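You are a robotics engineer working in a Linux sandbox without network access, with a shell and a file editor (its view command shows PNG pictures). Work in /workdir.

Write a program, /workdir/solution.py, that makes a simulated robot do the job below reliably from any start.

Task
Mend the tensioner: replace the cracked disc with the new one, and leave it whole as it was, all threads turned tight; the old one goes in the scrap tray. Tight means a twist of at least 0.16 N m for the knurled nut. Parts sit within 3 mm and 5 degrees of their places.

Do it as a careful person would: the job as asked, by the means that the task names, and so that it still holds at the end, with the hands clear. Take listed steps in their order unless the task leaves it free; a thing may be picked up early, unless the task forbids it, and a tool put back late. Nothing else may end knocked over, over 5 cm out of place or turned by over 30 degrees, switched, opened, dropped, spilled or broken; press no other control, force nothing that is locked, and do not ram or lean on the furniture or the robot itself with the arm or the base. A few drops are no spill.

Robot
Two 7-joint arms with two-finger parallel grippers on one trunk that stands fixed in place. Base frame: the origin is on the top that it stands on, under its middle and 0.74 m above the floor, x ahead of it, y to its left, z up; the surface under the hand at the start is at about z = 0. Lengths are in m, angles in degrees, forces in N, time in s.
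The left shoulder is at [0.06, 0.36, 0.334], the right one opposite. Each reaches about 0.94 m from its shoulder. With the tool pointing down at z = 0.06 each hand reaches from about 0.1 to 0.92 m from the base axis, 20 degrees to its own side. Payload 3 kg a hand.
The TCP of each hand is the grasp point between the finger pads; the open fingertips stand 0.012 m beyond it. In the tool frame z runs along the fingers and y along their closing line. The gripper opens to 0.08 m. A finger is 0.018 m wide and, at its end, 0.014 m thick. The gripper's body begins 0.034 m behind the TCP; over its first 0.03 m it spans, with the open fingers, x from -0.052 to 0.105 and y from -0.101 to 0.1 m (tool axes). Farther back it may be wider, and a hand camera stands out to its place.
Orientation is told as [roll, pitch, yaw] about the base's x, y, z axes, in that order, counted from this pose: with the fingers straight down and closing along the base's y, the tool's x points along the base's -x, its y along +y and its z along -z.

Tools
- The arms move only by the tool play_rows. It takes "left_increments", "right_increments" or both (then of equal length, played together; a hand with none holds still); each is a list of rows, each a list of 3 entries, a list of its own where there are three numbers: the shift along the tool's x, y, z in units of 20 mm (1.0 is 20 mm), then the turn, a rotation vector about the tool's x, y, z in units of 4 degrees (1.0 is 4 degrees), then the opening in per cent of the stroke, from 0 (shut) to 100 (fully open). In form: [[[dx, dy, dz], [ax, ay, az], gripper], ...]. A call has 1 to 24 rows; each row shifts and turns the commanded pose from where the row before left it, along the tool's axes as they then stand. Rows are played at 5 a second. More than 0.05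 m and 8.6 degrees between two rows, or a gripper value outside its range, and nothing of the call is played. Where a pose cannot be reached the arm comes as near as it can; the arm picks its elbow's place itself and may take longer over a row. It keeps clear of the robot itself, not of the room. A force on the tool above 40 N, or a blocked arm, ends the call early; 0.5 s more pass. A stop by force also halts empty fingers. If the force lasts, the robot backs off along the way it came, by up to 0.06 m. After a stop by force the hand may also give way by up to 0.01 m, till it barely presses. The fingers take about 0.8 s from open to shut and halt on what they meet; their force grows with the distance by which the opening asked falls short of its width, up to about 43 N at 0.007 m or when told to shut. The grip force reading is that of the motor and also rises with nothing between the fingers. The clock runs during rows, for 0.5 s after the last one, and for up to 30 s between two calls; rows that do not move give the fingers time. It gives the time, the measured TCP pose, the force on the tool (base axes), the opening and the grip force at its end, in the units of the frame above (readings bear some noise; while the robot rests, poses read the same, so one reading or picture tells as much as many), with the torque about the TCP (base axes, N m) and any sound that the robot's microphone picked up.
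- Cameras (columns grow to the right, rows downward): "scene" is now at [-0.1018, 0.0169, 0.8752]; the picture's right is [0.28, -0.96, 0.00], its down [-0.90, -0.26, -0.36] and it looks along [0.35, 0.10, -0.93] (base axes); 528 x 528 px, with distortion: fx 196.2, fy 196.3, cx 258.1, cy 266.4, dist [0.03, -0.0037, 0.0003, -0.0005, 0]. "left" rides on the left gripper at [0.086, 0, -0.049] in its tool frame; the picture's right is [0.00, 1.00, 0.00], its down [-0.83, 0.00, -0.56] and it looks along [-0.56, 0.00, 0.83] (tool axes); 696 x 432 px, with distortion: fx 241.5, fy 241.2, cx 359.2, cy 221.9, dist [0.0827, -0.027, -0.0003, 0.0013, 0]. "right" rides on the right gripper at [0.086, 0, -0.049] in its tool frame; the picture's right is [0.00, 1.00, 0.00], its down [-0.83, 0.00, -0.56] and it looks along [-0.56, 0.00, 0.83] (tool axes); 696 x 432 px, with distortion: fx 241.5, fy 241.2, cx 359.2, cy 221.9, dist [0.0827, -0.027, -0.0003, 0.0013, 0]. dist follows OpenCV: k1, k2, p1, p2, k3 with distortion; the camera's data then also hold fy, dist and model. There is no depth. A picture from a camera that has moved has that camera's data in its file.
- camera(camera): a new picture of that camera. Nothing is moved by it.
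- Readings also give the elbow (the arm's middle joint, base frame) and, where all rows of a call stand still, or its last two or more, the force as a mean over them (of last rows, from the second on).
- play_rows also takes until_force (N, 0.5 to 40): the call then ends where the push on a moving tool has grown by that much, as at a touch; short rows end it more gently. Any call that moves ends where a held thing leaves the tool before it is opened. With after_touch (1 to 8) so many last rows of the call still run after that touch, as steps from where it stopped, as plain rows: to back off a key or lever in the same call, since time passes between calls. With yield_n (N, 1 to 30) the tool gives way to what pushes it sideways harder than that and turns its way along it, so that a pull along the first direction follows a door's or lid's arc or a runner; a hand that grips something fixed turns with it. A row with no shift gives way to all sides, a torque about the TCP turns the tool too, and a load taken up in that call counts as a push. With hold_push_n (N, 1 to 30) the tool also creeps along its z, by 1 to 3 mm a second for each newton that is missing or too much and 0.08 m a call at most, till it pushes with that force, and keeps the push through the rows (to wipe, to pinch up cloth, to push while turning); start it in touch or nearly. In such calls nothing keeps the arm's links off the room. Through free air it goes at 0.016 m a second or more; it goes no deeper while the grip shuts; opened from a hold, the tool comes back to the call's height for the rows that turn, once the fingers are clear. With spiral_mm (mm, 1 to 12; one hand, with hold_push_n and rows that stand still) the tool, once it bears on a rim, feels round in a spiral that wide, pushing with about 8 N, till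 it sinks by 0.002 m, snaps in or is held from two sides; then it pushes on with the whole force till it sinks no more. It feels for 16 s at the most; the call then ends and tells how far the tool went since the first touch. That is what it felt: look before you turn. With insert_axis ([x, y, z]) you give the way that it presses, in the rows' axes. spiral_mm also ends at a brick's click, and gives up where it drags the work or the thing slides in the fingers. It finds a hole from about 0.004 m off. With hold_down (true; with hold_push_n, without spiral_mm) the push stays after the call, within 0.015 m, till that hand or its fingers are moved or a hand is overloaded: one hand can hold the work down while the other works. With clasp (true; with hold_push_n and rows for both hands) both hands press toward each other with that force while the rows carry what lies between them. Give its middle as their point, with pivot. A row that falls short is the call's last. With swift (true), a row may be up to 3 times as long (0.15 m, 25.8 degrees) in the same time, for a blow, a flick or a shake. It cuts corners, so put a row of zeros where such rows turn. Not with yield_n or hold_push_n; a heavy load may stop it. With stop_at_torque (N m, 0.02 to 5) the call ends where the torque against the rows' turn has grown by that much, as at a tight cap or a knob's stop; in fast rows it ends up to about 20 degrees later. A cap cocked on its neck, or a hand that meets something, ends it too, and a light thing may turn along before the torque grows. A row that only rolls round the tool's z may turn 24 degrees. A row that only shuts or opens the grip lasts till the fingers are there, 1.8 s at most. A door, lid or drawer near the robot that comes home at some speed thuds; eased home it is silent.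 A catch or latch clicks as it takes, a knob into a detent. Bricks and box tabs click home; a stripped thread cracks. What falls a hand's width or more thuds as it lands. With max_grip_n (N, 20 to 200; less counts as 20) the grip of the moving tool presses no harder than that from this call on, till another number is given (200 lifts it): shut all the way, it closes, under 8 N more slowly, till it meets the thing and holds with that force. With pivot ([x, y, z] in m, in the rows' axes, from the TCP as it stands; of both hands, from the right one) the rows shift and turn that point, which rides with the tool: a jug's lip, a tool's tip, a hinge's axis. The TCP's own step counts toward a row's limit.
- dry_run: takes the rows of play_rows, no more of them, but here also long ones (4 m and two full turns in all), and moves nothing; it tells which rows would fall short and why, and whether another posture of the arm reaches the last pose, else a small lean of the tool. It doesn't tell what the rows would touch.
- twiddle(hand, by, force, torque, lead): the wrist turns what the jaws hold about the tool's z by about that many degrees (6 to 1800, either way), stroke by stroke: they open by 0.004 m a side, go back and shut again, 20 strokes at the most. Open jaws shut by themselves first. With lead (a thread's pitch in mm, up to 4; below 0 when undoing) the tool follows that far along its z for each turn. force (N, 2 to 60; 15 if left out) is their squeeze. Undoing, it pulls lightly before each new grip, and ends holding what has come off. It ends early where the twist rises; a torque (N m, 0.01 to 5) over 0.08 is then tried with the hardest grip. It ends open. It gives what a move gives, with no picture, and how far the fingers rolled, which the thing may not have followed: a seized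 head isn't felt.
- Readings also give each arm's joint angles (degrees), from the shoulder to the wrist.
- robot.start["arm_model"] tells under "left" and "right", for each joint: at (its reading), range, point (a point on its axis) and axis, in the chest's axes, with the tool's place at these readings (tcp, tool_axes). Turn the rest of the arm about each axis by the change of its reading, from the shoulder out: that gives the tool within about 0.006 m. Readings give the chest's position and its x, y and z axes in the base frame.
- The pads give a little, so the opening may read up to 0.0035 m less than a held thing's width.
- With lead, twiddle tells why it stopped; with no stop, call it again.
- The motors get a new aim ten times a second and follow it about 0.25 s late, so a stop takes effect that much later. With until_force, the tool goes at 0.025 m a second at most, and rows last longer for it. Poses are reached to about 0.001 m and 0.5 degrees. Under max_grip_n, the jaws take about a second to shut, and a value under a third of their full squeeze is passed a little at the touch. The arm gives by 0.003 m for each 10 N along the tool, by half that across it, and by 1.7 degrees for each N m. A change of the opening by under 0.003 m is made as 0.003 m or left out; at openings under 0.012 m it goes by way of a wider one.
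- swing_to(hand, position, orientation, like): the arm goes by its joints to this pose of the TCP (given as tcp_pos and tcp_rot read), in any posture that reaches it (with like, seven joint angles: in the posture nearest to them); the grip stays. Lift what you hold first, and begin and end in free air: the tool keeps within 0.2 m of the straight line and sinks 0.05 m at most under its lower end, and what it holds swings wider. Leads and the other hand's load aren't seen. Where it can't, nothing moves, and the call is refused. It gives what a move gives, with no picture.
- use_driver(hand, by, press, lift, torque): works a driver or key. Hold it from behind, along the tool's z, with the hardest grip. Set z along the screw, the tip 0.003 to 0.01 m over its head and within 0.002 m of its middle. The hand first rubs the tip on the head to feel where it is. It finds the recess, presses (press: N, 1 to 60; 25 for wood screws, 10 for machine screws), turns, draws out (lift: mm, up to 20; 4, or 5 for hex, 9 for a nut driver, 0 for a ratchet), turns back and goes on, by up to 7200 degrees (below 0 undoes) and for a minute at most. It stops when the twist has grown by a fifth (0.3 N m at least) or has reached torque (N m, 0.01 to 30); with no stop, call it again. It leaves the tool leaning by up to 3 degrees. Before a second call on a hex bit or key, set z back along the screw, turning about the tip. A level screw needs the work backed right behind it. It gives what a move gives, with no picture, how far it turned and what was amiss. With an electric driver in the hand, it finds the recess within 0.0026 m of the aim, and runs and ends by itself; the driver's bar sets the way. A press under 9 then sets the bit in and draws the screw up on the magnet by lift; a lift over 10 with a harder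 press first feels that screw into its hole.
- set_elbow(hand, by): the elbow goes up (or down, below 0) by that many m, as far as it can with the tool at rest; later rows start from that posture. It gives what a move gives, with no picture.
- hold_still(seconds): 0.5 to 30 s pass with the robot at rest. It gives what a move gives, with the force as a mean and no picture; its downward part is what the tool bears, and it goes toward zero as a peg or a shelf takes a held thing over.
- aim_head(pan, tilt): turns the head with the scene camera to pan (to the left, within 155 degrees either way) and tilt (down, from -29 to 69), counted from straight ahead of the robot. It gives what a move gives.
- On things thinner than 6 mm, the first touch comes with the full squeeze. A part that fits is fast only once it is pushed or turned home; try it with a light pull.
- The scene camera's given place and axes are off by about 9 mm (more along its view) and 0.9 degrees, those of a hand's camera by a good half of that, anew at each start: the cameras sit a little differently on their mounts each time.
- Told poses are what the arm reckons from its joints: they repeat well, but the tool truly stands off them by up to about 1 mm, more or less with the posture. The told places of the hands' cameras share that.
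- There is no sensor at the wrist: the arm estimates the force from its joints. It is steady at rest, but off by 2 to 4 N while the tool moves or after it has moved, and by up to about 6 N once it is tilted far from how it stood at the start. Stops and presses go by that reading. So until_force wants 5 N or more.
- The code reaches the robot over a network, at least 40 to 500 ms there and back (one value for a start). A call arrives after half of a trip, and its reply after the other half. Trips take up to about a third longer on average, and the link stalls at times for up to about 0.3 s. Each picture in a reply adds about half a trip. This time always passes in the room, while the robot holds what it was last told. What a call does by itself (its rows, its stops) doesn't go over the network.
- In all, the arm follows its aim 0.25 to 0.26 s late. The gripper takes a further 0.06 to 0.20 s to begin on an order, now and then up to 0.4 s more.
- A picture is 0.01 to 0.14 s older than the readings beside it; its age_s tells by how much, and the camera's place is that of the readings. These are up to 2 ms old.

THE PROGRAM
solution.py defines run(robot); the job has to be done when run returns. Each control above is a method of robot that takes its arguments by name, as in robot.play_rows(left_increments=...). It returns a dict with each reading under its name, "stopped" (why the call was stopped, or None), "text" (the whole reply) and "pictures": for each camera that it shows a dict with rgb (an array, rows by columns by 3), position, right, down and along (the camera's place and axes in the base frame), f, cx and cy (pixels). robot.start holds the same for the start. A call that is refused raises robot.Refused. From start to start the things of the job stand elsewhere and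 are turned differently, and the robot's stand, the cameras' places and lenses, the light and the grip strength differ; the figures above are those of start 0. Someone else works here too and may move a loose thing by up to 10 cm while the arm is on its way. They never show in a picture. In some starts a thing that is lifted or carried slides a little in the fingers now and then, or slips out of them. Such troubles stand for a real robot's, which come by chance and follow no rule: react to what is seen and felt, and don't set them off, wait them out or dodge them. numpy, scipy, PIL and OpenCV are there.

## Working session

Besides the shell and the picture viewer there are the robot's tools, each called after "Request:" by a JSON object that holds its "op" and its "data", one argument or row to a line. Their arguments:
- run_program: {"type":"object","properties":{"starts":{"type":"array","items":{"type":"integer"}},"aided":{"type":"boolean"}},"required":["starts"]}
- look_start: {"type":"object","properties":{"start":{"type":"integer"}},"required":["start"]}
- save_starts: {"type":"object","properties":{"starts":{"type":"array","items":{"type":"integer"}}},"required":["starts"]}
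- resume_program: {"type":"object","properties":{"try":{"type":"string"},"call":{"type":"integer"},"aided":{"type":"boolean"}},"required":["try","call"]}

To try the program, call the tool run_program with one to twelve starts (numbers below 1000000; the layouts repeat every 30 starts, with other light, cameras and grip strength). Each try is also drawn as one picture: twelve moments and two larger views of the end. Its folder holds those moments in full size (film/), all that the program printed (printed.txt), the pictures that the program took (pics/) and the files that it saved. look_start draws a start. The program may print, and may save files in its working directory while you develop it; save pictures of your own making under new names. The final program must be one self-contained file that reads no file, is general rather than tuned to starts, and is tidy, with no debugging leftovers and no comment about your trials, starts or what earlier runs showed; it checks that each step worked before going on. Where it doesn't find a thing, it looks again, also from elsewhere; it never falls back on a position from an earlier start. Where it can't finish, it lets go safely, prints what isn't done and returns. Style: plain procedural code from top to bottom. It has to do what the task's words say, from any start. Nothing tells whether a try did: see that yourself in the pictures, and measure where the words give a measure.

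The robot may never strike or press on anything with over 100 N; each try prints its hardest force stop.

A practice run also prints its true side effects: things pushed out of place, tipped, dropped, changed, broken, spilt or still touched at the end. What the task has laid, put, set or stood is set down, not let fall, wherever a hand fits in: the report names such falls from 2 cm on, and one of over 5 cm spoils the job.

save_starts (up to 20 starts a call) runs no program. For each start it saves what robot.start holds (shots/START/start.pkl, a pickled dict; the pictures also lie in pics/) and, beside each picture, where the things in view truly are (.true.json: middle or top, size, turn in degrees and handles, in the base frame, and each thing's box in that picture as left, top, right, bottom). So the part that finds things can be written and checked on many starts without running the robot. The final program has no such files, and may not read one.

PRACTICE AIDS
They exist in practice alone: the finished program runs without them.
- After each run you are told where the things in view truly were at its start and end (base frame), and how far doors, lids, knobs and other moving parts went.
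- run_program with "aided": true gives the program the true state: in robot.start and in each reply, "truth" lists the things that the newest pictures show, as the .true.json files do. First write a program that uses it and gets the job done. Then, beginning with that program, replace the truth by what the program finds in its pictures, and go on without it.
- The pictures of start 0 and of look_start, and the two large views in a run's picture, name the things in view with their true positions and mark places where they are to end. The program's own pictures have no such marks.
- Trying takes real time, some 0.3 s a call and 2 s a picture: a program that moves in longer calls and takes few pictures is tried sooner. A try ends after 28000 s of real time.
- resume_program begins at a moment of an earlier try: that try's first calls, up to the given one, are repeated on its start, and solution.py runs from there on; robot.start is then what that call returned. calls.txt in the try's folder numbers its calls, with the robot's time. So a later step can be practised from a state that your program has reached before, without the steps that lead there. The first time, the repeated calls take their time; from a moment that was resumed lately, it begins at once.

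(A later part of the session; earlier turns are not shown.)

Request:
{"op": "run_program", "data": {
  "starts": [50,51,52,53,54,55,56,57,58,59,60,61]
}}

```text
start 50: the program ran to its end; ended at 592 s after 339 calls; force stops 1, the hardest at 606 N; side effects: none; picture: runs/037_start50/film.png
truly, at the start (base frame, m): tensioner base middle [0.323, -0.054, 0.043], turned -131.0 degrees; disc middle [0.348, -0.215, 0.014], turned 128.0 degrees; brass weight middle [0.323, -0.054, 0.064], turned -131.0 degrees; knurled nut middle [0.323, -0.054, 0.081], turned -131.0 degrees; cracked disc middle [0.323, -0.054, 0.05], turned -131.0 degrees; scrap tin top [0.276, 0.179, 0.004], turned -109.0 degrees; tensioner leaflet middle [0.527, -0.061, 0.133], turned -89.0 degrees; tensioner parts board middle [0.258, -0.261, 0.008], turned -110.0 degrees; scrap tray middle [0.276, 0.179, 0.013], turned -109.0 degrees
truly, at the end (base frame, m): tensioner base middle [0.324, -0.052, 0.043], turned -131.0 degrees; seat plate middle [0.324, -0.051, 0.039], turned -156.0 degrees; disc middle [0.323, -0.051, 0.05], turned 128.0 degrees; brass weight middle [0.324, -0.051, 0.064], turned -135.0 degrees; knurled nut middle [0.324, -0.052, 0.081], turned -145.0 degrees; cracked disc middle [0.275, 0.177, 0.01], turned -139.0 degrees; scrap tin top [0.276, 0.179, 0.004], turned -109.0 degrees
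The tensioner is mended, its nut is tight, and the cracked disc lies in the scrap tray.

start 51: the program ran to its end; ended at 585 s after 328 calls; force stops 0; side effects: none; picture: runs/037_start51/film.png
truly, at the start (base frame, m): tensioner base middle [0.329, -0.081, 0.043], turned -85.0 degrees; disc middle [0.321, -0.284, 0.014], turned -74.0 degrees; brass weight middle [0.329, -0.081, 0.064], turned -85.0 degrees; knurled nut middle [0.329, -0.081, 0.081], turned -85.0 degrees; cracked disc middle [0.329, -0.081, 0.05], turned -85.0 degrees; scrap tin top [0.306, 0.104, 0.004], turned -86.0 degrees; tensioner leaflet middle [0.576, -0.008, 0.133], turned -96.0 degrees; tensioner parts board middle [0.308, -0.326, 0.008], turned -106.0 degrees; scrap tray middle [0.306, 0.104, 0.013], turned -86.0 degrees
truly, at the end (base frame, m): tensioner base middle [0.329, -0.081, 0.043], turned -85.0 degrees; seat plate middle [0.329, -0.081, 0.039], turned -85.0 degrees; disc middle [0.328, -0.081, 0.05], turned -44.0 degrees; brass weight middle [0.329, -0.081, 0.064], turned -85.0 degrees; knurled nut middle [0.329, -0.081, 0.081], turned 24.0 degrees; cracked disc middle [0.301, 0.103, 0.01], turned -95.0 degrees; scrap tin top [0.306, 0.104, 0.004], turned -86.0 degrees; tensioner parts board middle [0.308, -0.326, 0.008], turned -106.0 degrees
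The tensioner is mended, its nut is tight, and the cracked disc lies in the scrap tray.

start 52: the program ran to its end; ended at 615 s after 303 calls; force stops 0; side effects: none; picture: runs/037_start52/film.png
truly, at the start (base frame, m): tensioner base middle [0.348, -0.036, 0.043], turned -66.0 degrees; disc middle [0.218, -0.215, 0.014], turned 63.0 degrees; brass weight middle [0.348, -0.036, 0.064], turned -66.0 degrees; knurled nut middle [0.348, -0.036, 0.081], turned -66.0 degrees; cracked disc middle [0.348, -0.036, 0.05], turned -66.0 degrees; scrap tin top [0.293, 0.143, 0.004], turned -98.0 degrees; tensioner leaflet middle [0.567, -0.093, 0.133], turned -90.0 degrees; scrap tray middle [0.293, 0.143, 0.013], turned -98.0 degrees
truly, at the end (base frame, m): tensioner base middle [0.348, -0.036, 0.043], turned -66.0 degrees; seat plate middle [0.348, -0.036, 0.039], turned -66.0 degrees; disc middle [0.347, -0.036, 0.05], turned 63.0 degrees; brass weight middle [0.347, -0.036, 0.064], turned -66.0 degrees; knurled nut middle [0.348, -0.036, 0.081], turned -78.0 degrees; cracked disc middle [0.292, 0.142, 0.01], turned -35.0 degrees; scrap tin top [0.293, 0.143, 0.004], turned -98.0 degrees
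The tensioner is mended, its nut is tight, and the cracked disc lies in the scrap tray.

start 53: the program ran to its end; ended at 545 s after 306 calls; force stops 0; side effects: none; picture: runs/037_start53/film.png
truly, at the start (base frame, m): tensioner base middle [0.286, -0.013, 0.043], turned -135.0 degrees; disc middle [0.287, -0.272, 0.014], turned 150.0 degrees; brass weight middle [0.286, -0.013, 0.064], turned -135.0 degrees; knurled nut middle [0.286, -0.013, 0.081], turned -135.0 degrees; cracked disc middle [0.286, -0.013, 0.05], turned -135.0 degrees; scrap tin top [0.226, 0.192, 0.004], turned -118.0 degrees; tensioner leaflet middle [0.5, 0.105, 0.133], turned -90.0 degrees; tensioner parts board middle [0.298, -0.252, 0.008], turned -88.0 degrees
truly, at the end (base frame, m): tensioner base middle [0.286, -0.013, 0.043], turned -135.0 degrees; seat plate middle [0.286, -0.013, 0.039], turned -135.0 degrees; disc middle [0.285, -0.013, 0.05], turned 150.0 degrees; brass weight middle [0.285, -0.013, 0.064], turned -126.0 degrees; knurled nut middle [0.286, -0.013, 0.081], turned -151.0 degrees; cracked disc middle [0.225, 0.19, 0.01], turned -125.0 degrees; scrap tin top [0.226, 0.192, 0.004], turned -118.0 degrees
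The tensioner is mended, its nut is tight, and the cracked disc lies in the scrap tray.

start 54: the program ran to its end; ended at 514 s after 294 calls; force stops 0; side effects: none; picture: runs/037_start54/film.png
truly, at the start (base frame, m): tensioner base middle [0.263, 0.01, 0.043], turned -82.0 degrees; disc middle [0.242, -0.194, 0.014], turned -135.0 degrees; brass weight middle [0.263, 0.01, 0.064], turned -82.0 degrees; knurled nut middle [0.263, 0.01, 0.081], turned -82.0 degrees; cracked disc middle [0.263, 0.01, 0.05], turned -82.0 degrees; scrap tin top [0.269, 0.201, 0.004], turned -115.0 degrees; tensioner leaflet middle [0.49, -0.091, 0.133], turned -84.0 degrees; scrap tray middle [0.269, 0.201, 0.013], turned -115.0 degrees
truly, at the end (base frame, m): tensioner base middle [0.263, 0.01, 0.043], turned -82.0 degrees; seat plate middle [0.262, 0.01, 0.039], turned -82.0 degrees; disc middle [0.262, 0.01, 0.05], turned -154.0 degrees; brass weight middle [0.262, 0.01, 0.064], turned -76.0 degrees; knurled nut middle [0.263, 0.01, 0.081], turned -85.0 degrees; cracked disc middle [0.268, 0.198, 0.01], turned -52.0 degrees; scrap tin top [0.269, 0.201, 0.004], turned -115.0 degrees
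The tensioner is mended, its nut is tight, and the cracked disc lies in the scrap tray.

start 55: the program ran to its end; ended at 607 s after 291 calls; force stops 0; side effects: none; picture: runs/037_start55/film.png
truly, at the start (base frame, m): tensioner base middle [0.225, -0.004, 0.043], turned -58.0 degrees; disc middle [0.36, -0.222, 0.014], turned 21.0 degrees; brass weight middle [0.225, -0.004, 0.064], turned -58.0 degrees; knurled nut middle [0.225, -0.004, 0.081], turned -58.0 degrees; cracked disc middle [0.225, -0.004, 0.05], turned -58.0 degrees; scrap tin top [0.342, 0.179, 0.004], turned -97.0 degrees; tensioner leaflet middle [0.592, 0.106, 0.133], turned -92.0 degrees; tensioner parts board middle [0.35, -0.245, 0.008], turned -110.0 degrees; scrap tray middle [0.342, 0.179, 0.013], turned -97.0 degrees
truly, at the end (base frame, m): tensioner base middle [0.225, -0.004, 0.043], turned -58.0 degrees; seat plate middle [0.225, -0.004, 0.039], turned -58.0 degrees; disc middle [0.225, -0.004, 0.05], turned 15.0 degrees; brass weight middle [0.225, -0.004, 0.064], turned -53.0 degrees; knurled nut middle [0.225, -0.004, 0.081], turned 54.0 degrees; cracked disc middle [0.339, 0.178, 0.01], turned -27.0 degrees; scrap tin top [0.342, 0.179, 0.004], turned -97.0 degrees
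The tensioner is mended, its nut is tight, and the cracked disc lies in the scrap tray.

start 56: the program ran to its end; ended at 541 s after 302 calls; force stops 0; side effects: none; picture: runs/037_start56/film.png
truly, at the start (base frame, m): tensioner base middle [0.316, 0.111, 0.043], turned -78.0 degrees; disc middle [0.193, -0.093, 0.014], turned -18.0 degrees; brass weight middle [0.316, 0.111, 0.064], turned -78.0 degrees; knurled nut middle [0.316, 0.111, 0.081], turned -78.0 degrees; cracked disc middle [0.316, 0.111, 0.05], turned -78.0 degrees; scrap tin top [0.291, 0.316, 0.004], turned -70.0 degrees; tensioner leaflet middle [0.546, 0.06, 0.133], turned -84.0 degrees; tensioner parts board middle [0.266, -0.122, 0.008], turned -93.0 degrees; scrap tray middle [0.291, 0.316, 0.013], turned -70.0 degrees
truly, at the end (base frame, m): tensioner base middle [0.316, 0.11, 0.043], turned -78.0 degrees; seat plate middle [0.316, 0.111, 0.039], turned -78.0 degrees; disc middle [0.316, 0.11, 0.05], turned -37.0 degrees; brass weight middle [0.316, 0.111, 0.064], turned -77.0 degrees; knurled nut middle [0.316, 0.11, 0.081], turned -89.0 degrees; cracked disc middle [0.29, 0.316, 0.01], turned -78.0 degrees; scrap tin top [0.291, 0.316, 0.004], turned -70.0 degrees; scrap tray middle [0.291, 0.316, 0.013], turned -70.0 degrees
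The tensioner is mended, its nut is tight, and the cracked disc lies in the scrap tray.

start 57: the program ran to its end; ended at 927 s after 435 calls; force stops 0; side effects: none; picture: runs/037_start57/film.png
truly, at the start (base frame, m): tensioner base middle [0.282, -0.077, 0.043], turned -99.0 degrees; disc middle [0.263, -0.239, 0.014], turned -93.0 degrees; brass weight middle [0.282, -0.077, 0.064], turned -99.0 degrees; knurled nut middle [0.282, -0.077, 0.081], turned -99.0 degrees; cracked disc middle [0.282, -0.077, 0.05], turned -99.0 degrees; scrap tin top [0.316, 0.163, 0.004], turned -82.0 degrees; tensioner leaflet middle [0.571, -0.103, 0.133], turned -81.0 degrees; tensioner parts board middle [0.303, -0.283, 0.008], turned -93.0 degrees; scrap tray middle [0.316, 0.163, 0.013], turned -82.0 degrees
truly, at the end (base frame, m): tensioner base middle [0.283, -0.076, 0.043], turned -95.0 degrees; seat plate middle [0.282, -0.076, 0.039], turned -95.0 degrees; disc middle [0.282, -0.076, 0.05], turned -59.0 degrees; brass weight middle [0.282, -0.076, 0.064], turned -96.0 degrees; knurled nut middle [0.283, -0.076, 0.081], turned 124.0 degrees; cracked disc middle [0.314, 0.164, 0.01], turned -142.0 degrees; scrap tin top [0.316, 0.163, 0.004], turned -82.0 degrees
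The tensioner is mended, its nut is tight, and the cracked disc lies in the scrap tray.

start 58: the program ran to its end; ended at 589 s after 350 calls; force stops 0; side effects: none; picture: runs/037_start58/film.png
truly, at the start (base frame, m): tensioner base middle [0.208, -0.09, 0.043], turned -100.0 degrees; disc middle [0.24, -0.321, 0.014], turned -62.0 degrees; brass weight middle [0.208, -0.09, 0.064], turned -100.0 degrees; knurled nut middle [0.208, -0.09, 0.081], turned -100.0 degrees; cracked disc middle [0.208, -0.09, 0.05], turned -100.0 degrees; scrap tin top [0.159, 0.115, 0.004], turned -75.0 degrees; tensioner leaflet middle [0.486, -0.125, 0.133], turned -82.0 degrees; tensioner parts board middle [0.238, -0.285, 0.008], turned -82.0 degrees
truly, at the end (base frame, m): tensioner base middle [0.207, -0.091, 0.043], turned -100.0 degrees; seat plate middle [0.208, -0.091, 0.039], turned -100.0 degrees; disc middle [0.207, -0.09, 0.05], turned 58.0 degrees; brass weight middle [0.207, -0.09, 0.064], turned -101.0 degrees; knurled nut middle [0.207, -0.091, 0.081], turned 23.0 degrees; cracked disc middle [0.157, 0.114, 0.01], turned -140.0 degrees; scrap tin top [0.159, 0.115, 0.004], turned -75.0 degrees
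The tensioner is mended, its nut is tight, and the cracked disc lies in the scrap tray.

start 59: the program ran to its end; ended at 508 s after 287 calls; force stops 0; side effects: none; picture: runs/037_start59/film.png
truly, at the start (base frame, m): tensioner base middle [0.288, 0.004, 0.043], turned -30.0 degrees; disc middle [0.27, -0.204, 0.014], turned -140.0 degrees; brass weight middle [0.288, 0.004, 0.064], turned -30.0 degrees; knurled nut middle [0.288, 0.004, 0.081], turned -30.0 degrees; cracked disc middle [0.288, 0.004, 0.05], turned -30.0 degrees; scrap tin top [0.306, 0.202, 0.004], turned -66.0 degrees; tensioner leaflet middle [0.524, -0.104, 0.133], turned -93.0 degrees; scrap tray middle [0.306, 0.202, 0.013], turned -66.0 degrees
truly, at the end (base frame, m): tensioner base middle [0.288, 0.004, 0.043], turned -30.0 degrees; seat plate middle [0.288, 0.004, 0.039], turned -30.0 degrees; disc middle [0.287, 0.004, 0.05], turned -139.0 degrees; brass weight middle [0.288, 0.004, 0.064], turned -31.0 degrees; knurled nut middle [0.288, 0.004, 0.081], turned -52.0 degrees; cracked disc middle [0.304, 0.2, 0.01], turned -40.0 degrees; scrap tin top [0.306, 0.202, 0.004], turned -66.0 degrees
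The tensioner is mended, its nut is tight, and the cracked disc lies in the scrap tray.

start 60: the program ran to its end; ended at 526 s after 318 calls; force stops 0; side effects: none; picture: runs/037_start60/film.png
truly, at the start (base frame, m): tensioner base middle [0.3, 0.111, 0.043], turned -74.0 degrees; seat plate middle [0.3, 0.111, 0.039], turned -74.0 degrees; disc middle [0.394, -0.078, 0.014], turned -79.0 degrees; brass weight middle [0.3, 0.111, 0.064], turned -74.0 degrees; knurled nut middle [0.3, 0.111, 0.081], turned -74.0 degrees; cracked disc middle [0.3, 0.111, 0.05], turned -74.0 degrees; scrap tin top [0.312, 0.303, 0.004], turned -60.0 degrees; tensioner leaflet middle [0.605, 0.013, 0.133], turned -84.0 degrees; tensioner parts board middle [0.353, -0.104, 0.008], turned -71.0 degrees; scrap tray middle [0.312, 0.303, 0.013], turned -60.0 degrees
truly, at the end (base frame, m): tensioner base middle [0.3, 0.111, 0.043], turned -74.0 degrees; seat plate middle [0.3, 0.111, 0.039], turned -74.0 degrees; disc middle [0.3, 0.111, 0.05], turned -85.0 degrees; brass weight middle [0.3, 0.111, 0.064], turned -74.0 degrees; knurled nut middle [0.3, 0.111, 0.081], turned -59.0 degrees; cracked disc middle [0.31, 0.302, 0.01], turned -73.0 degrees; scrap tin top [0.312, 0.303, 0.004], turned -60.0 degrees; scrap tray middle [0.312, 0.303, 0.013], turned -60.0 degrees
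The tensioner is mended, its nut is tight, and the cracked disc lies in the scrap tray.

start 61: the program ran to its end; ended at 652 s after 289 calls; force stops 0; side effects: none; picture: runs/037_start61/film.png
truly, at the start (base frame, m): tensioner base middle [0.289, -0.017, 0.043], turned -107.0 degrees; disc middle [0.294, -0.29, 0.014], turned -115.0 degrees; brass weight middle [0.289, -0.017, 0.064], turned -107.0 degrees; knurled nut middle [0.289, -0.017, 0.081], turned -107.0 degrees; cracked disc middle [0.289, -0.017, 0.05], turned -107.0 degrees; scrap tin top [0.257, 0.181, 0.004], turned -67.0 degrees; tensioner leaflet middle [0.541, 0.125, 0.133], turned -90.0 degrees; tensioner parts board middle [0.292, -0.246, 0.008], turned -85.0 degrees; scrap tray middle [0.257, 0.181, 0.013], turned -67.0 degrees
truly, at the end (base frame, m): tensioner base middle [0.289, -0.017, 0.043], turned -107.0 degrees; seat plate middle [0.289, -0.017, 0.039], turned -105.0 degrees; disc middle [0.289, -0.017, 0.05], turned -105.0 degrees; brass weight middle [0.289, -0.017, 0.064], turned -106.0 degrees; knurled nut middle [0.289, -0.017, 0.081], turned -106.0 degrees; cracked disc middle [0.255, 0.18, 0.01], turned -127.0 degrees; scrap tin top [0.257, 0.181, 0.004], turned -67.0 degrees
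The tensioner is mended, its nut is tight, and the cracked disc lies in the scrap tray.
```

```bash
cd /workdir && md5sum solution.py old/solution_v5.py && wc -l main.py solution.py && ls runs | tail -15 && ls runs/037_start50 && cat runs/037_start50/printed.txt | head -30 && wc -l runs/037_start50/calls.txt
```

```text
7691035a38939d402efac1668e550f50  solution.py
7691035a38939d402efac1668e550f50  old/solution_v5.py
  1316 main.py
  1289 solution.py
  2605 total
034_start44
035_start49
036_start49
037_start50
037_start51
037_start52
037_start53
037_start54
037_start55
037_start56
037_start57
037_start58
037_start59
037_start60
037_start61
calls.txt
film
film.png
pics
printed.txt
solution.py
The tensioner is mended, its nut is tight, and the cracked disc lies in the scrap tray.
339 runs/037_start50/calls.txt
```

```bash
cd /workdir && cut -c1-220 runs/037_start50/calls.txt
```

```text
1 1.0 s play_rows
2 2.0 s play_rows
3 4.5 s play_rows
4 6.5 s swing_to
5 10.1 s play_rows
6 12.3 s swing_to
7 15.7 s play_rows
8 18.1 s swing_to
9 19.3 s play_rows
10 20.4 s hold_still
11 20.4 s camera
12 23.6 s dry_run
13 24.8 s play_rows
14 26.2 s play_rows
15 26.2 s dry_run
16 26.3 s dry_run
17 28.6 s play_rows
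18 29.6 s hold_still
19 29.7 s camera
20 31.3 s play_rows
21 32.4 s hold_still
22 32.4 s camera
23 34.0 s play_rows
24 35.1 s hold_still
25 35.1 s camera
26 36.8 s play_rows
27 37.8 s play_rows
28 38.8 s hold_still
29 38.9 s camera
30 45.7 s play_rows
31 49.5 s play_rows
32 51.2 s swing_to
33 54.6 s play_rows
34 57.0 s swing_to
35 58.2 s play_rows
36 59.3 s hold_still
37 59.3 s camera
38 62.9 s dry_run
39 64.3 s play_rows
40 65.7 s play_rows
41 65.7 s dry_run
42 65.8 s dry_run
43 68.0 s play_rows
44 69.0 s hold_still
45 69.1 s camera
46 70.7 s play_rows
47 71.8 s hold_still
48 71.8 s camera
49 73.6 s play_rows
50 74.7 s hold_still
51 74.8 s camera
52 76.6 s play_rows
53 77.5 s play_rows
54 78.6 s hold_still
55 78.7 s camera
56 84.5 s dry_run
57 86.7 s play_rows
58 87.5 s play_rows
59 88.6 s hold_still
60 88.7 s camera
61 90.5 s play_rows
62 93.0 s play_rows
63 93.8 s play_rows
64 94.6 s play_rows
65 95.4 s play_rows
66 96.1 s play_rows
67 96.2 s dry_run
68 96.3 s dry_run
69 101.0 s play_rows
70 107.8 s play_rows
71 114.6 s play_rows
72 121.2 s play_rows
73 127.8 s play_rows
74 134.0 s play_rows
75 140.6 s play_rows
76 147.2 s play_rows
77 153.8 s play_rows
78 160.6 s play_rows
79 161.8 s play_rows
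80 162.9 s hold_still
81 164.5 s play_rows
82 165.4 s play_rows
83 166.5 s hold_still
84 166.6 s camera
85 167.4 s dry_run
86 172.4 s play_rows
87 174.2 s play_rows
88 175.9 s play_rows
89 177.4 s play_rows
90 178.4 s play_rows
91 179.4 s play_rows
92 180.4 s hold_still
93 180.5 s camera
94 182.4 s play_rows
95 182.5 s dry_run
96 184.1 s play_rows
97 185.1 s hold_still
98 185.2 s camera
99 187.3 s play_rows
100 190.7 s play_rows
101 191.4 s play_rows
102 192.2 s play_rows
103 193.0 s play_rows
104 193.8 s play_rows
105 195.6 s play_rows
106 196.7 s hold_still
107 198.1 s play_rows
108 199.8 s play_rows
109 200.8 s hold_still
110 200.9 s camera
111 202.2 s dry_run
112 204.9 s play_rows
113 206.5 s play_rows
114 208.2 s play_rows
115 209.6 s play_rows
116 210.6 s play_rows
117 211.6 s play_rows
118 212.6 s hold_still
119 212.7 s camera
120 214.4 s play_rows
121 214.4 s dry_run
122 215.8 s play_rows
123 216.9 s hold_still
124 216.9 s camera
125 219.0 s play_rows
126 223.0 s play_rows
127 223.7 s play_rows
128 224.5 s play_rows
129 225.3 s play_rows
130 226.0 s play_rows
131 227.7 s play_rows
132 228.8 s hold_still
133 230.3 s play_rows
134 231.9 s play_rows
135 233.0 s hold_still
136 233.1 s camera
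137 234.3 s dry_run
138 238.1 s play_rows
139 239.1 s hold_still
140 239.2 s camera
141 240.6 s play_rows
142 242.2 s play_rows
143 244.0 s play_rows
144 245.3 s play_rows
145 246.3 s play_rows
146 247.3 s play_rows
147 248.6 s hold_still
148 248.6 s camera
149 251.2 s play_rows
150 255.2 s play_rows
151 259.9 s swing_to
152 263.1 s play_rows
153 265.5 s swing_to
154 265.7 s dry_run
155 267.4 s play_rows
156 269.0 s play_rows
157 270.0 s hold_still
158 270.1 s camera
159 271.5 s dry_run
160 272.3 s play_rows
161 273.3 s hold_still
162 273.4 s camera
163 275.4 s play_rows
164 276.6 s play_rows
165 277.6 s hold_still
166 277.7 s camera
167 278.7 s play_rows
168 279.5 s play_rows
169 281.9 s play_rows
170 282.6 s play_rows
171 283.4 s play_rows
172 284.2 s play_rows
173 285.0 s play_rows
174 286.4 s play_rows
175 287.5 s hold_still
176 289.5 s play_rows
177 289.6 s dry_run
178 292.4 s play_rows
179 293.4 s hold_still
180 293.5 s camera
181 295.6 s play_rows
182 296.4 s play_rows
183 297.1 s play_rows
184 297.9 s play_rows
185 303.5 s play_rows
186 304.5 s play_rows
187 305.7 s play_rows
188 306.7 s hold_still
189 306.8 s camera
190 309.8 s play_rows
191 313.4 s play_rows
192 315.6 s swing_to
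193 318.9 s play_rows
194 321.4 s swing_to
195 321.5 s dry_run
196 322.9 s play_rows
197 324.2 s play_rows
198 325.3 s hold_still
199 325.4 s camera
200 328.2 s play_rows
201 329.4 s play_rows
202 330.4 s hold_still
203 330.5 s camera
204 331.5 s play_rows
205 332.3 s play_rows
206 334.6 s play_rows
207 335.4 s play_rows
208 336.2 s play_rows
209 337.0 s play_rows
210 337.7 s play_rows
211 338.9 s play_rows
212 340.0 s hold_still
213 342.1 s play_rows
214 342.2 s dry_run
215 344.8 s play_rows
216 345.8 s hold_still
217 345.9 s camera
218 348.0 s play_rows
219 351.9 s play_rows
220 355.1 s play_rows
221 356.6 s play_rows
222 357.6 s play_rows
223 358.6 s play_rows
224 359.6 s hold_still
225 359.7 s camera
226 362.7 s play_rows
227 365.7 s play_rows
228 367.9 s swing_to
229 371.1 s play_rows
230 373.5 s swing_to
231 373.7 s dry_run
232 375.0 s play_rows
233 376.5 s play_rows
234 377.6 s hold_still
235 377.6 s camera
236 379.6 s play_rows
237 380.9 s play_rows
238 382.0 s hold_still
239 382.1 s camera
240 383.6 s play_rows
241 384.8 s play_rows
242 386.3 s play_rows
243 387.7 s play_rows
244 388.8 s hold_still
245 388.8 s camera
246 394.7 s play_rows
247 397.0 s swing_to
248 400.2 s play_rows
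249 402.6 s swing_to
250 402.8 s dry_run
251 404.9 s play_rows
252 406.6 s play_rows
253 407.6 s hold_still
254 407.7 s camera
255 414.7 s play_rows
256 415.9 s play_rows
257 417.0 s hold_still
258 417.0 s camera
259 418.6 s play_rows
260 419.8 s play_rows
261 421.1 s play_rows
262 424.0 s play_rows
263 425.1 s hold_still
264 425.1 s camera
265 430.7 s play_rows
266 433.1 s swing_to
267 436.2 s play_rows
268 438.7 s swing_to
269 438.8 s dry_run
270 440.5 s play_rows
271 441.9 s play_rows
272 443.0 s hold_still
273 443.0 s camera
274 444.8 s play_rows
275 446.1 s play_rows
276 447.2 s hold_still
277 447.3 s camera
278 448.4 s play_rows
279 449.1 s play_rows
280 451.5 s play_rows
281 452.7 s play_rows
282 453.7 s hold_still
283 455.9 s play_rows
284 456.0 s dry_run
285 459.1 s play_rows
286 460.2 s hold_still
287 460.3 s camera
288 461.9 s play_rows
289 464.0 s play_rows
290 465.0 s play_rows
291 465.8 s play_rows
292 466.8 s hold_still
293 466.9 s camera
294 468.6 s hold_still
295 468.7 s camera
296 470.5 s play_rows
297 472.7 s play_rows
298 473.4 s play_rows
299 473.5 s dry_run
300 473.6 s dry_run
301 478.3 s play_rows
302 484.5 s play_rows
303 490.7 s play_rows
304 497.5 s play_rows
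305 503.8 s play_rows
306 510.3 s play_rows
307 516.5 s play_rows
308 522.7 s play_rows
309 529.0 s play_rows
310 530.0 s play_rows
311 531.0 s play_rows
312 532.1 s hold_still
313 532.1 s camera
314 534.1 s play_rows
315 536.7 s play_rows
316 536.9 s dry_run
317 537.0 s dry_run
318 538.6 s play_rows
319 555.0 s twiddle
320 556.7 s play_rows
321 558.1 s play_rows
322 559.2 s hold_still
323 560.3 s play_rows
324 561.3 s play_rows
325 562.4 s hold_still
326 562.4 s camera
327 564.9 s play_rows
328 571.0 s play_rows
329 572.8 s swing_to
330 576.1 s play_rows
331 578.6 s swing_to
332 578.7 s dry_run
333 580.5 s play_rows
334 581.8 s play_rows
335 582.9 s hold_still
336 583.0 s camera
337 585.3 s play_rows
338 589.4 s play_rows
339 591.7 s swing_to
```

View /workdir/runs/037_start50/film.png

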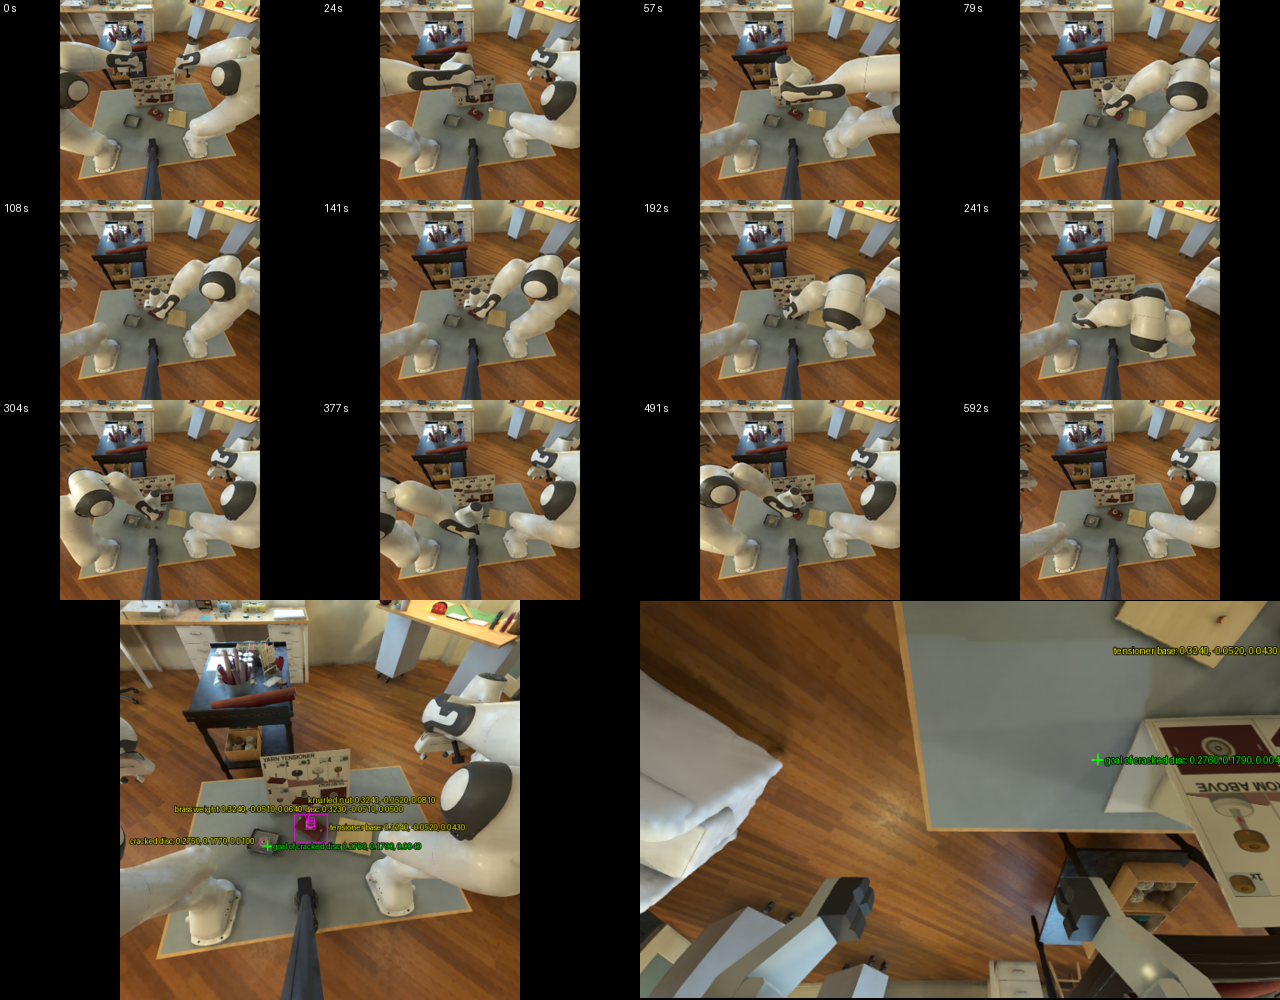

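```bash
cd /workdir && sed -n 1,420p main.py
```

```text
"""Mend the yarn tensioner: take off the nut and the weight, scrap the cracked disc, and build it up with the new one.

Everything is found with the hand cameras. Each is first calibrated on the tensioner itself; after that the round parts
are measured by fitting their outlines to the edges in the picture, afresh before every grip and every insertion.
"""
import math
import re
from collections import namedtuple
from contextlib import suppress
from types import SimpleNamespace

import cv2
import numpy as np
from scipy.optimize import least_squares
from scipy.spatial.transform import Rotation

# A round solid on the z axis, and the round parts that are made of such: their outer radius and height, the height
# of the foot when it is home on the post, that of the TCP over the foot in a grip, and the range of their colour's warmth.
Solid = namedtuple('Solid', 'radius bottom top bevel bore mouth')
Part = namedtuple('Part', 'radius height home grip warmth solids')
DISC = [Solid(0.023, 0, 0.011, 0.0012, 0.0052, 0.0006)]
PARTS = {
    'seat': Part(0.023, 0.011, 0.034, 0.0145, None, [DISC[0]._replace(bevel=0.0015)]),
    'cracked disc': Part(0.023, 0.011, 0.045, 0.0145, (0.17, 0.5), DISC),
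    'new disc': Part(0.023, 0.011, 0.045, 0.0145, (-0.2, 0.22), DISC),
    'weight': Part(0.017, 0.016, 0.056, 0.016, (0.7, 3), [Solid(0.017, 0, 0.016, 0.0011, 0.0052, 0.0008)]),
    'nut': Part(0.0139, 0.016, 0.073, 0.0145, (-0.2, 0.22),
                [Solid(0.009, 0, 0.005, 0.0006, 0.004, 0.0008), Solid(0.0139, 0.005, 0.016, 0.001, 0.0043, 0)]),
}
SHAFT_RADIUS, SHAFT_TOP, THREAD_RADIUS, POST_TOP = 0.00475, 0.073, 0.004, 0.087
THREAD_START = 0.0805  # height of the nut's foot when it rests on the thread without being screwed on
PITCH = 0.00125

# The flat things: length, width, height of the floor that a part would lie on, and height of the rim.
Slab = namedtuple('Slab', 'length width floor rim')
SLABS = {
    'base': Slab(0.14, 0.09, 0.018, 0.017),
    'board': Slab(0.17, 0.17, 0.008, 0.008),
    'tray': Slab(0.127, 0.107, 0.004, 0.025),
}
LEAFLET_LEAN = 0.56  # how far it leans back for each metre of height

# The hand as boxes in the tool's axes: least and greatest x, half the width along y, and the height over the TCP.
HAND = [(-0.052, 0.105, 0.101, 0.04), (0.078, 0.105, 0.04, 0.034)]

UP = np.array([0.0, 0.0, 1.0])
CAMERA_MOUNT = np.array([0.0, -0.0436, -0.0889])  # from the TCP, in the camera's own axes
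MAP_STEP = 0.002
CARRY_HEIGHT = 0.125
SURVEY_PLACES = [(0.28, 0.0, 0.35), (0.22, 0.13, 0.3), (0.22, -0.13, 0.3), (0.34, 0.0, 0.33)]
SURVEY_PITCH = 22.0
FINGERS_SEEN_AT = 0.45  # from the first of these places, the fingers stand before the table beyond this x
TOO_NEAR = 0.29  # an arm is too tightly folded for fine work within this distance of its shoulder
TRUNK_ROOM = 0.13  # the forearm is best kept this far from the trunk's axis
EASY_REACH = 0.4, 0.76  # any nearer, the upper arm stands upright at the nut's height, which is a singular posture
LEAST_PITCH, MOST_PITCH = -15.0, 30.0  # of a hand with its fingertips on the table
GRIP_PITCHES = (0, -16, 20, -26)  # the hand leans away from the post or the trunk for a part that lies close to it

# Stations of the left hand, with the joint angles to stand in; the right one's are their mirror images.
ASIDE = (0.42, 0.56, 0.35), [-29, -22, 0, 140, 0, 62, -29]
READY = (0.3, 0.0, 0.35), [56, -18, 0, 137, 0, 61, 56]
MEETING = np.array([0.35, 0.0, 0.3])  # where one hand passes a part to the other

# How far a fit may move a pose: x, y, z and the tilts about x and y.
SIDEWAYS = (0.01, 0.01, 0, 0, 0)
UPRIGHT = (0.01, 0.01, 0.005, 0, 0)
TILTING = (0.01, 0.01, 0.0003, 0.06, 0.06)
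ANY_WAY = (0.01, 0.01, 0.005, 0.06, 0.06)
GOOD_MATCH, FAIR_MATCH = 0.55, 0.47
ASKEW = 14.0  # degrees of lean that the fingers no longer take out as they close


class Trouble(Exception):
    """A step can't be finished."""


class Slipped(Exception):
    """The part in the fingers has left them."""


# ---------------------------------------------------------------- moving an arm

def axes(angles):
    return Rotation.from_euler('xyz', angles, degrees=True).as_matrix() @ np.diag([-1.0, 1.0, -1.0])


def at(xy, z):
    return np.array([xy[0], xy[1], z], float)


def apart(a, b):
    """The distance between two places, seen from above."""
    return math.hypot(a[0] - b[0], a[1] - b[1])


def reading(arm, name):
    return np.array(arm.reply[arm.hand + '_' + name], float)


def follow_reading(arm, share=1.0):
    """Draw the pose that the arm is thought to be told toward the measured one, keeping count of the wrist's turn."""
    arm.pos = arm.pos + share * (reading(arm, 'tcp_pos') - arm.pos)
    arm.ang = arm.ang + share * ((reading(arm, 'tcp_rot') - arm.ang + 180) % 360 - 180)


def new_arm(robot, hand):
    side = 1 if hand == 'left' else -1
    arm = SimpleNamespace(robot=robot, hand=hand, side=side, shoulder=np.array([0.06, 0.36 * side]), reply=robot.start,
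                          pos=np.zeros(3), ang=np.zeros(3), gap=0.08, held=None, grip=0.0,
                          fix=np.zeros(6), table=None, first_view=None)
    follow_reading(arm)
    return arm


def grips(arm, name):
    return reading(arm, 'width') > 2 * PARTS[name].radius - 0.0045


def receive(arm, reply):
    arm.reply = reply
    if arm.held and not grips(arm, arm.held):
        note(arm, 'SLIPPED ' + arm.held)  # DEBUG
        arm.held = None
        follow_reading(arm)
        raise Slipped()


def row(gap, shift=(0, 0, 0), turn=(0, 0, 0)):
    return [[float(v) / 0.02 for v in shift], [float(v) / 4 for v in turn], float(gap) / 0.0008]


def line_rows(pos0, ang0, pos1, ang1, gap, step, turn):
    n = max(1, math.ceil(np.linalg.norm(pos1 - pos0) / step), math.ceil(np.abs(ang1 - ang0).sum() / turn))
    frames = [axes(ang0 + (ang1 - ang0) * i / n) for i in range(n + 1)]
    return [row(gap, a.T @ (pos1 - pos0) / n, Rotation.from_matrix(a.T @ b).as_rotvec(degrees=True))
            for a, b in zip(frames, frames[1:])]


def roll_rows(by, gap, turn=24.0):
    """Rows that turn the downward hand by so many degrees, anticlockwise from above."""
    n = max(1, math.ceil(abs(by) / turn - 1e-6))
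    return [row(gap, turn=(0, 0, -by / n))] * n


def play(arm, rows, pos, ang, **options):
    """Play rows that end at this pose; True if all of them were carried out."""
    arm.ang = (arm.ang + ang) / 2
    for i in range(0, len(rows), 24):
        receive(arm, arm.robot.play_rows(**{arm.hand + '_increments': rows[i:i + 24]}, **options))
        if arm.reply['stopped'] or 'out of reach' in arm.reply['text']:
            note(arm, 'stop')  # DEBUG
            follow_reading(arm)
            return False
    arm.pos, arm.ang = pos, ang
    return True


def move(arm, pos, ang=None, step=0.045, **options):
    """Move the tool in a straight line, gently if it carries a part; True if it got there."""
    pos, ang = np.array(pos, float), np.array(arm.ang if ang is None else ang, float)
    rows = line_rows(arm.pos, arm.ang, pos, ang, arm.gap, min(step, 0.015) if arm.held else step, 8.0)
    return play(arm, rows, pos, ang, **options)


def feel(arm, pos, step=0.002):
    """Move slowly and stop at a touch; True if nothing was in the way."""
    return move(arm, pos, step=step, until_force=6)


def roll_to(arm, yaw):
    return play(arm, roll_rows(yaw - arm.ang[2], arm.gap), arm.pos, at(arm.ang, yaw))


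def set_gap(arm, gap):
    arm.gap = gap
    play(arm, [row(gap)], arm.pos, arm.ang)


def rise(arm, z=CARRY_HEIGHT, step=0.03):
    return arm.pos[2] > z - 0.003 or move(arm, at(arm.pos, z), step=step)


def rest(arm):
    receive(arm, arm.robot.hold_still(seconds=0.5))
    follow_reading(arm, 0.5)


def settle(arm, pos):
    """Creep up on a nearby place till the arm reads that it is there."""
    for _ in range(4):
        if np.linalg.norm(reading(arm, 'tcp_pos') - pos) < 0.0005:
            break
        move(arm, pos, step=0.01)
        follow_reading(arm, 0.7)


def way_rows(arm, poses):
    """Long rows, for a dry run, from the present pose through the given ones."""
    rows, pos, ang = [], arm.pos, arm.ang
    for p, a in poses:
        p, a = np.array(p, float), np.array(a, float)
        rows += line_rows(pos, ang, p, a, arm.gap, 0.15, 30.0)
        pos, ang = p, a
    return rows


def rows_in_reach(arm, rows):
    """How many of the rows, from the first on, the arm could follow."""
    short = re.search(r'fall short: row (\d+)', arm.robot.dry_run(**{arm.hand + '_increments': rows})['text'])
    return int(short.group(1)) - 1 if short else len(rows)


def can_reach(arm, poses):
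    rows = way_rows(arm, poses)
    return rows_in_reach(arm, rows) == len(rows)


def wrist_range(arm):
    """The least and the greatest yaw, 240 degrees apart at most, between which the hand can turn where it is."""
    low, high = [arm.ang[2] + way * 10 * max(rows_in_reach(arm, roll_rows(way * 240, arm.gap, 10)) - 1, 0) for way in (-1, 1)]
    half = min(120, (high - low) / 2)
    if half < 30:
        raise Trouble('the wrist has no room to turn over the tensioner')
    centre = np.clip(-arm.side * 60, low + half, high - half)
    return centre - half, centre + half


def swing(arm, station):
    """Go by a high way to one of the arm's stations, and stand there with the elbow straight up."""
    (x, y, z), joints = station
    pos, ang = np.array([x, arm.side * y, z]), np.zeros(3)
    rise(arm, z, 0.045)
    move(arm, pos, ang)
    with suppress(arm.robot.Refused):
        receive(arm, arm.robot.swing_to(hand=arm.hand, position=list(pos), orientation=list(ang), like=joints))
        arm.ang = ang
    follow_reading(arm)
    note(arm, 'swung %s' % reading(arm, 'joint angles'))  # DEBUG


# ---------------------------------------------------------------- measuring round parts in pictures

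def look(arm):
    rest(arm)
    picture = arm.robot.camera(camera=arm.hand)['pictures'][arm.hand]
    dump(arm, picture)  # DEBUG
    return SimpleNamespace(picture=picture, tcp=reading(arm, 'tcp_pos'), fix=arm.fix,
                           rgb=cv2.GaussianBlur(picture['rgb'].astype(np.float32), (0, 0), 0.7))


def camera_pose(view):
    """The camera's place and axes, with the correction for how it sits on its mount."""
    frame = np.array([view.picture[axis] for axis in ('right', 'down', 'along')], float).T
    return view.tcp + frame @ (CAMERA_MOUNT + view.fix[:3]), frame @ Rotation.from_rotvec(view.fix[3:]).as_matrix()


def project(view, points):
    lens = view.picture
    eye, frame = camera_pose(view)
    local = (points - eye) @ frame
    depth = np.maximum(local[..., 2], 1e-3)
    x, y = local[..., 0] / depth, local[..., 1] / depth
    k1, k2, p1, p2, k3 = lens['dist']
    r2 = np.minimum(x * x + y * y, 3.2)
    bulge = 1 + r2 * (k1 + r2 * (k2 + r2 * k3))
    return np.stack([lens['f'] * (x * bulge + 2 * p1 * x * y + p2 * (r2 + 2 * x * x)) + lens['cx'],
                     lens['fy'] * (y * bulge + p1 * (r2 + 2 * y * y) + 2 * p2 * x * y) + lens['cy']], -1)


def sample(view, pixels):
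    """The colours at a table of pixels; NaN outside the picture."""
    return cv2.remap(view.rgb, np.clip(pixels, -9, 9999).astype(np.float32), None, cv2.INTER_LINEAR, borderValue=[np.nan] * 4)


def stack(name, foot):
    """The solids of the post with what belongs under this part, and the part at that height unless it is None."""
    feet = [(lower, PARTS[lower].home) for lower in ('seat', 'new disc', 'weight') if PARTS[lower].home < PARTS[name].home]
    feet += [] if foot is None else [(name, foot)]
    solids = [one._replace(bottom=z + one.bottom, top=z + one.top) for part, z in feet for one in PARTS[part].solids]
    solids = [one._replace(bore=0) for one in solids[:-1]] + solids[-1:]
    for radius, top in ((SHAFT_RADIUS, SHAFT_TOP), (THREAD_RADIUS, POST_TOP)):
        if top > solids[-1].top + 0.003:
            solids.append(Solid(radius, solids[-1].top, top, 0, 0, 0))
    return solids


def round_about(radius):
    """Unit vectors all round the z axis, enough of them for a circle of this radius."""
    angle = np.linspace(0, 2 * np.pi, int(np.clip(2400 * radius, 20, 48)), endpoint=False)
    return np.c_[np.cos(angle), np.sin(angle), 0 * angle]


def own_outline(eye, radius, bottom, top, bevel, bore, mouth):
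    """Points and tangents of the edges that the eye sees of one solid; of a pin without a bevel, its flanks only."""
    edges = [(np.zeros((0, 3)), np.zeros((0, 3)))]
    out = round_about(radius)
    corners = [(radius - bevel, top), (radius, top - bevel), (radius, bottom + bevel), (radius - bevel, bottom)]
    faces = [(0, 1), (1, 1), (1, 0), (1, -1), (0, -1)]
    for (r, z), above, below in zip(corners if bevel else [], faces, faces[1:]):
        sight = np.c_[out @ eye - r, np.full(len(out), eye[2] - z)]
        rim = out[(sight @ above) * (sight @ below) < 0]
        edges.append((r * rim + z * UP, np.cross(UP, rim)))
    if bore and not bottom < eye[2] < top:
        out = round_about(bore)
        face, inward = (top, -1) if eye[2] > top else (bottom, 1)
        near = (out @ eye - bore > abs(eye[2] - face))[:, None]
        edges.append((np.where(near, (bore + mouth) * out + face * UP, bore * out + (face + inward * mouth) * UP),
                      np.cross(UP, out)))
    distance = math.hypot(eye[0], eye[1])
    heights = np.arange(bottom + bevel + 0.0015, top - bevel - 0.0005, 0.003)[:, None]
    for side in (-1, 1) if distance > 2 * radius else ():
        angle = math.atan2(eye[1], eye[0]) + side * math.acos(radius / distance)
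        edges.append((radius * np.array([math.cos(angle), math.sin(angle), 0]) + heights * UP, 0 * heights + UP))
    return [np.vstack(column) for column in zip(*edges)]


def outline(eye, solids):
    """The same for several solids on one axis, less what they hide of each other."""
    outlines = []
    for one in solids:
        points, tangents = own_outline(eye, *one)
        rays = (eye - points) / np.linalg.norm(eye - points, axis=1, keepdims=True)
        probes = points[:, None] + rays[:, None] * np.arange(0.0015, 0.06, 0.002)[:, None]
        off_axis, z = np.hypot(probes[..., 0], probes[..., 1]), probes[..., 2]
        seen = np.ones(len(points), bool)
        for other in set(solids) - {one}:
            seen &= ~((off_axis < other.radius + 0.0005) & (other.bottom < z) & (z < other.top)).any(1)
        outlines.append((points[seen], tangents[seen]))
    return [np.vstack(column) for column in zip(*outlines)]


def upright(foot):
    """A pose is the place of a thing's foot followed by its tilts about x and y."""
    return np.r_[foot, 0.0, 0.0]


def tilt(pose):
    return Rotation.from_rotvec(at(pose[3:], 0))


def placed(points, pose):
    return tilt(pose).apply(points) + pose[:3]


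def middle(name, pose):
    return placed(UP * PARTS[name].height / 2, pose)


def lean_of(pose):
    return math.degrees(tilt(pose).magnitude())


def bearing_of(pose):
    return math.degrees(math.atan2(-pose[3], pose[4]))


def is_askew(pose):
    return ASKEW < lean_of(pose) < 180 - ASKEW


def resting(name, spot, lean=0, bearing=0):
    """The pose of a part with its middle over this spot of the floor and its axis leaning toward that bearing."""
    part, lean, bearing = PARTS[name], math.radians(lean), math.radians(bearing)
    pose = np.array([0, 0, 0, -lean * math.sin(bearing), lean * math.cos(bearing)])
    over = part.radius * math.sin(lean) + part.height / 2 * abs(math.cos(lean))
    return pose + upright(spot + UP * over - middle(name, pose))


def best_of(fits):
    return max(fits, key=lambda fit: fit[0])


def seen_outline(view, solids, pose):
    """The outline's points in the thing's own axes, their pixels, and the outline's normals in the picture."""
    points, tangents = outline(tilt(pose).inv().apply(camera_pose(view)[0] - pose[:3]), solids)
    pixels = project(view, placed(points, pose))
    along = project(view, placed(points + 1e-4 * tangents, pose)) - pixels
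    return points, pixels, along[:, ::-1] * [1, -1] / (np.linalg.norm(along, axis=1, keepdims=True) + 1e-9)


def find_edges(view, solids, pose, reach):
    """For each point of the outline, the edge that the picture shows within so many pixels of it."""
    points, pixels, normals = seen_outline(view, solids, pose)
    offsets = np.arange(-reach - 0.5, reach + 0.51, 0.5)
    across = normals[:, None]
    lines = [pixels[:, None] + offsets[:, None] * across + k * across[..., ::-1] * [1, -1] for k in (-1, 0, 1)]
    steps = np.mean([sample(view, line + across / 2) - sample(view, line - across / 2) for line in lines], axis=0)
    sharpness = np.nan_to_num(np.linalg.norm(steps, axis=2))
    before, here, after = sharpness[:, :-2], sharpness[:, 1:-1], sharpness[:, 2:]
    crests = np.where((here > before) & (here >= after), here, 0)
    best = np.arange(len(points)), np.argmax(crests * np.exp(-(offsets[1:-1] / reach) ** 2), axis=1)
    bend = np.minimum(before[best] - 2 * here[best] + after[best], -1e-6)
    shift = offsets[1:-1][best[1]] + np.clip(0.25 * (before[best] - after[best]) / bend, -0.25, 0.25)
    return SimpleNamespace(view=view, points=points, normals=normals, pixels=pixels + shift[:, None] * normals,
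                           weights=np.clip((crests[best] - 1.5) / 6, 0, 1))


def misfit(edges, pose):
    return ((project(edges.view, placed(edges.points, pose)) - edges.pixels) * edges.normals).sum(1)


def match(view, solids, pose):
    """The share of the outline along which the picture shows an edge."""
    edges = find_edges(view, solids, pose, 2.5)
    return float(np.mean((np.abs(misfit(edges, pose)) < 1) * np.minimum(3 * edges.weights, 1)))


def refine(view, solids, pose, slack):
    """Fit the pose to the edges near the outline."""
    slack, change = np.array(slack, float), np.zeros(5)
    for reach in (4, 3, 2):
        edges = find_edges(view, solids, pose + change * slack, reach)
        change = least_squares(lambda c: np.r_[misfit(edges, pose + c * slack) * edges.weights, 0.5 * c],
                               change, loss='soft_l1', f_scale=0.4, max_nfev=12).x
    return pose + change * slack


def best_shift(view, solids, pose, reach):
    """Slide the outline sideways, by up to reach, to where it lies on the most edges."""
    points, _, normals = seen_outline(view, solids, pose)
```

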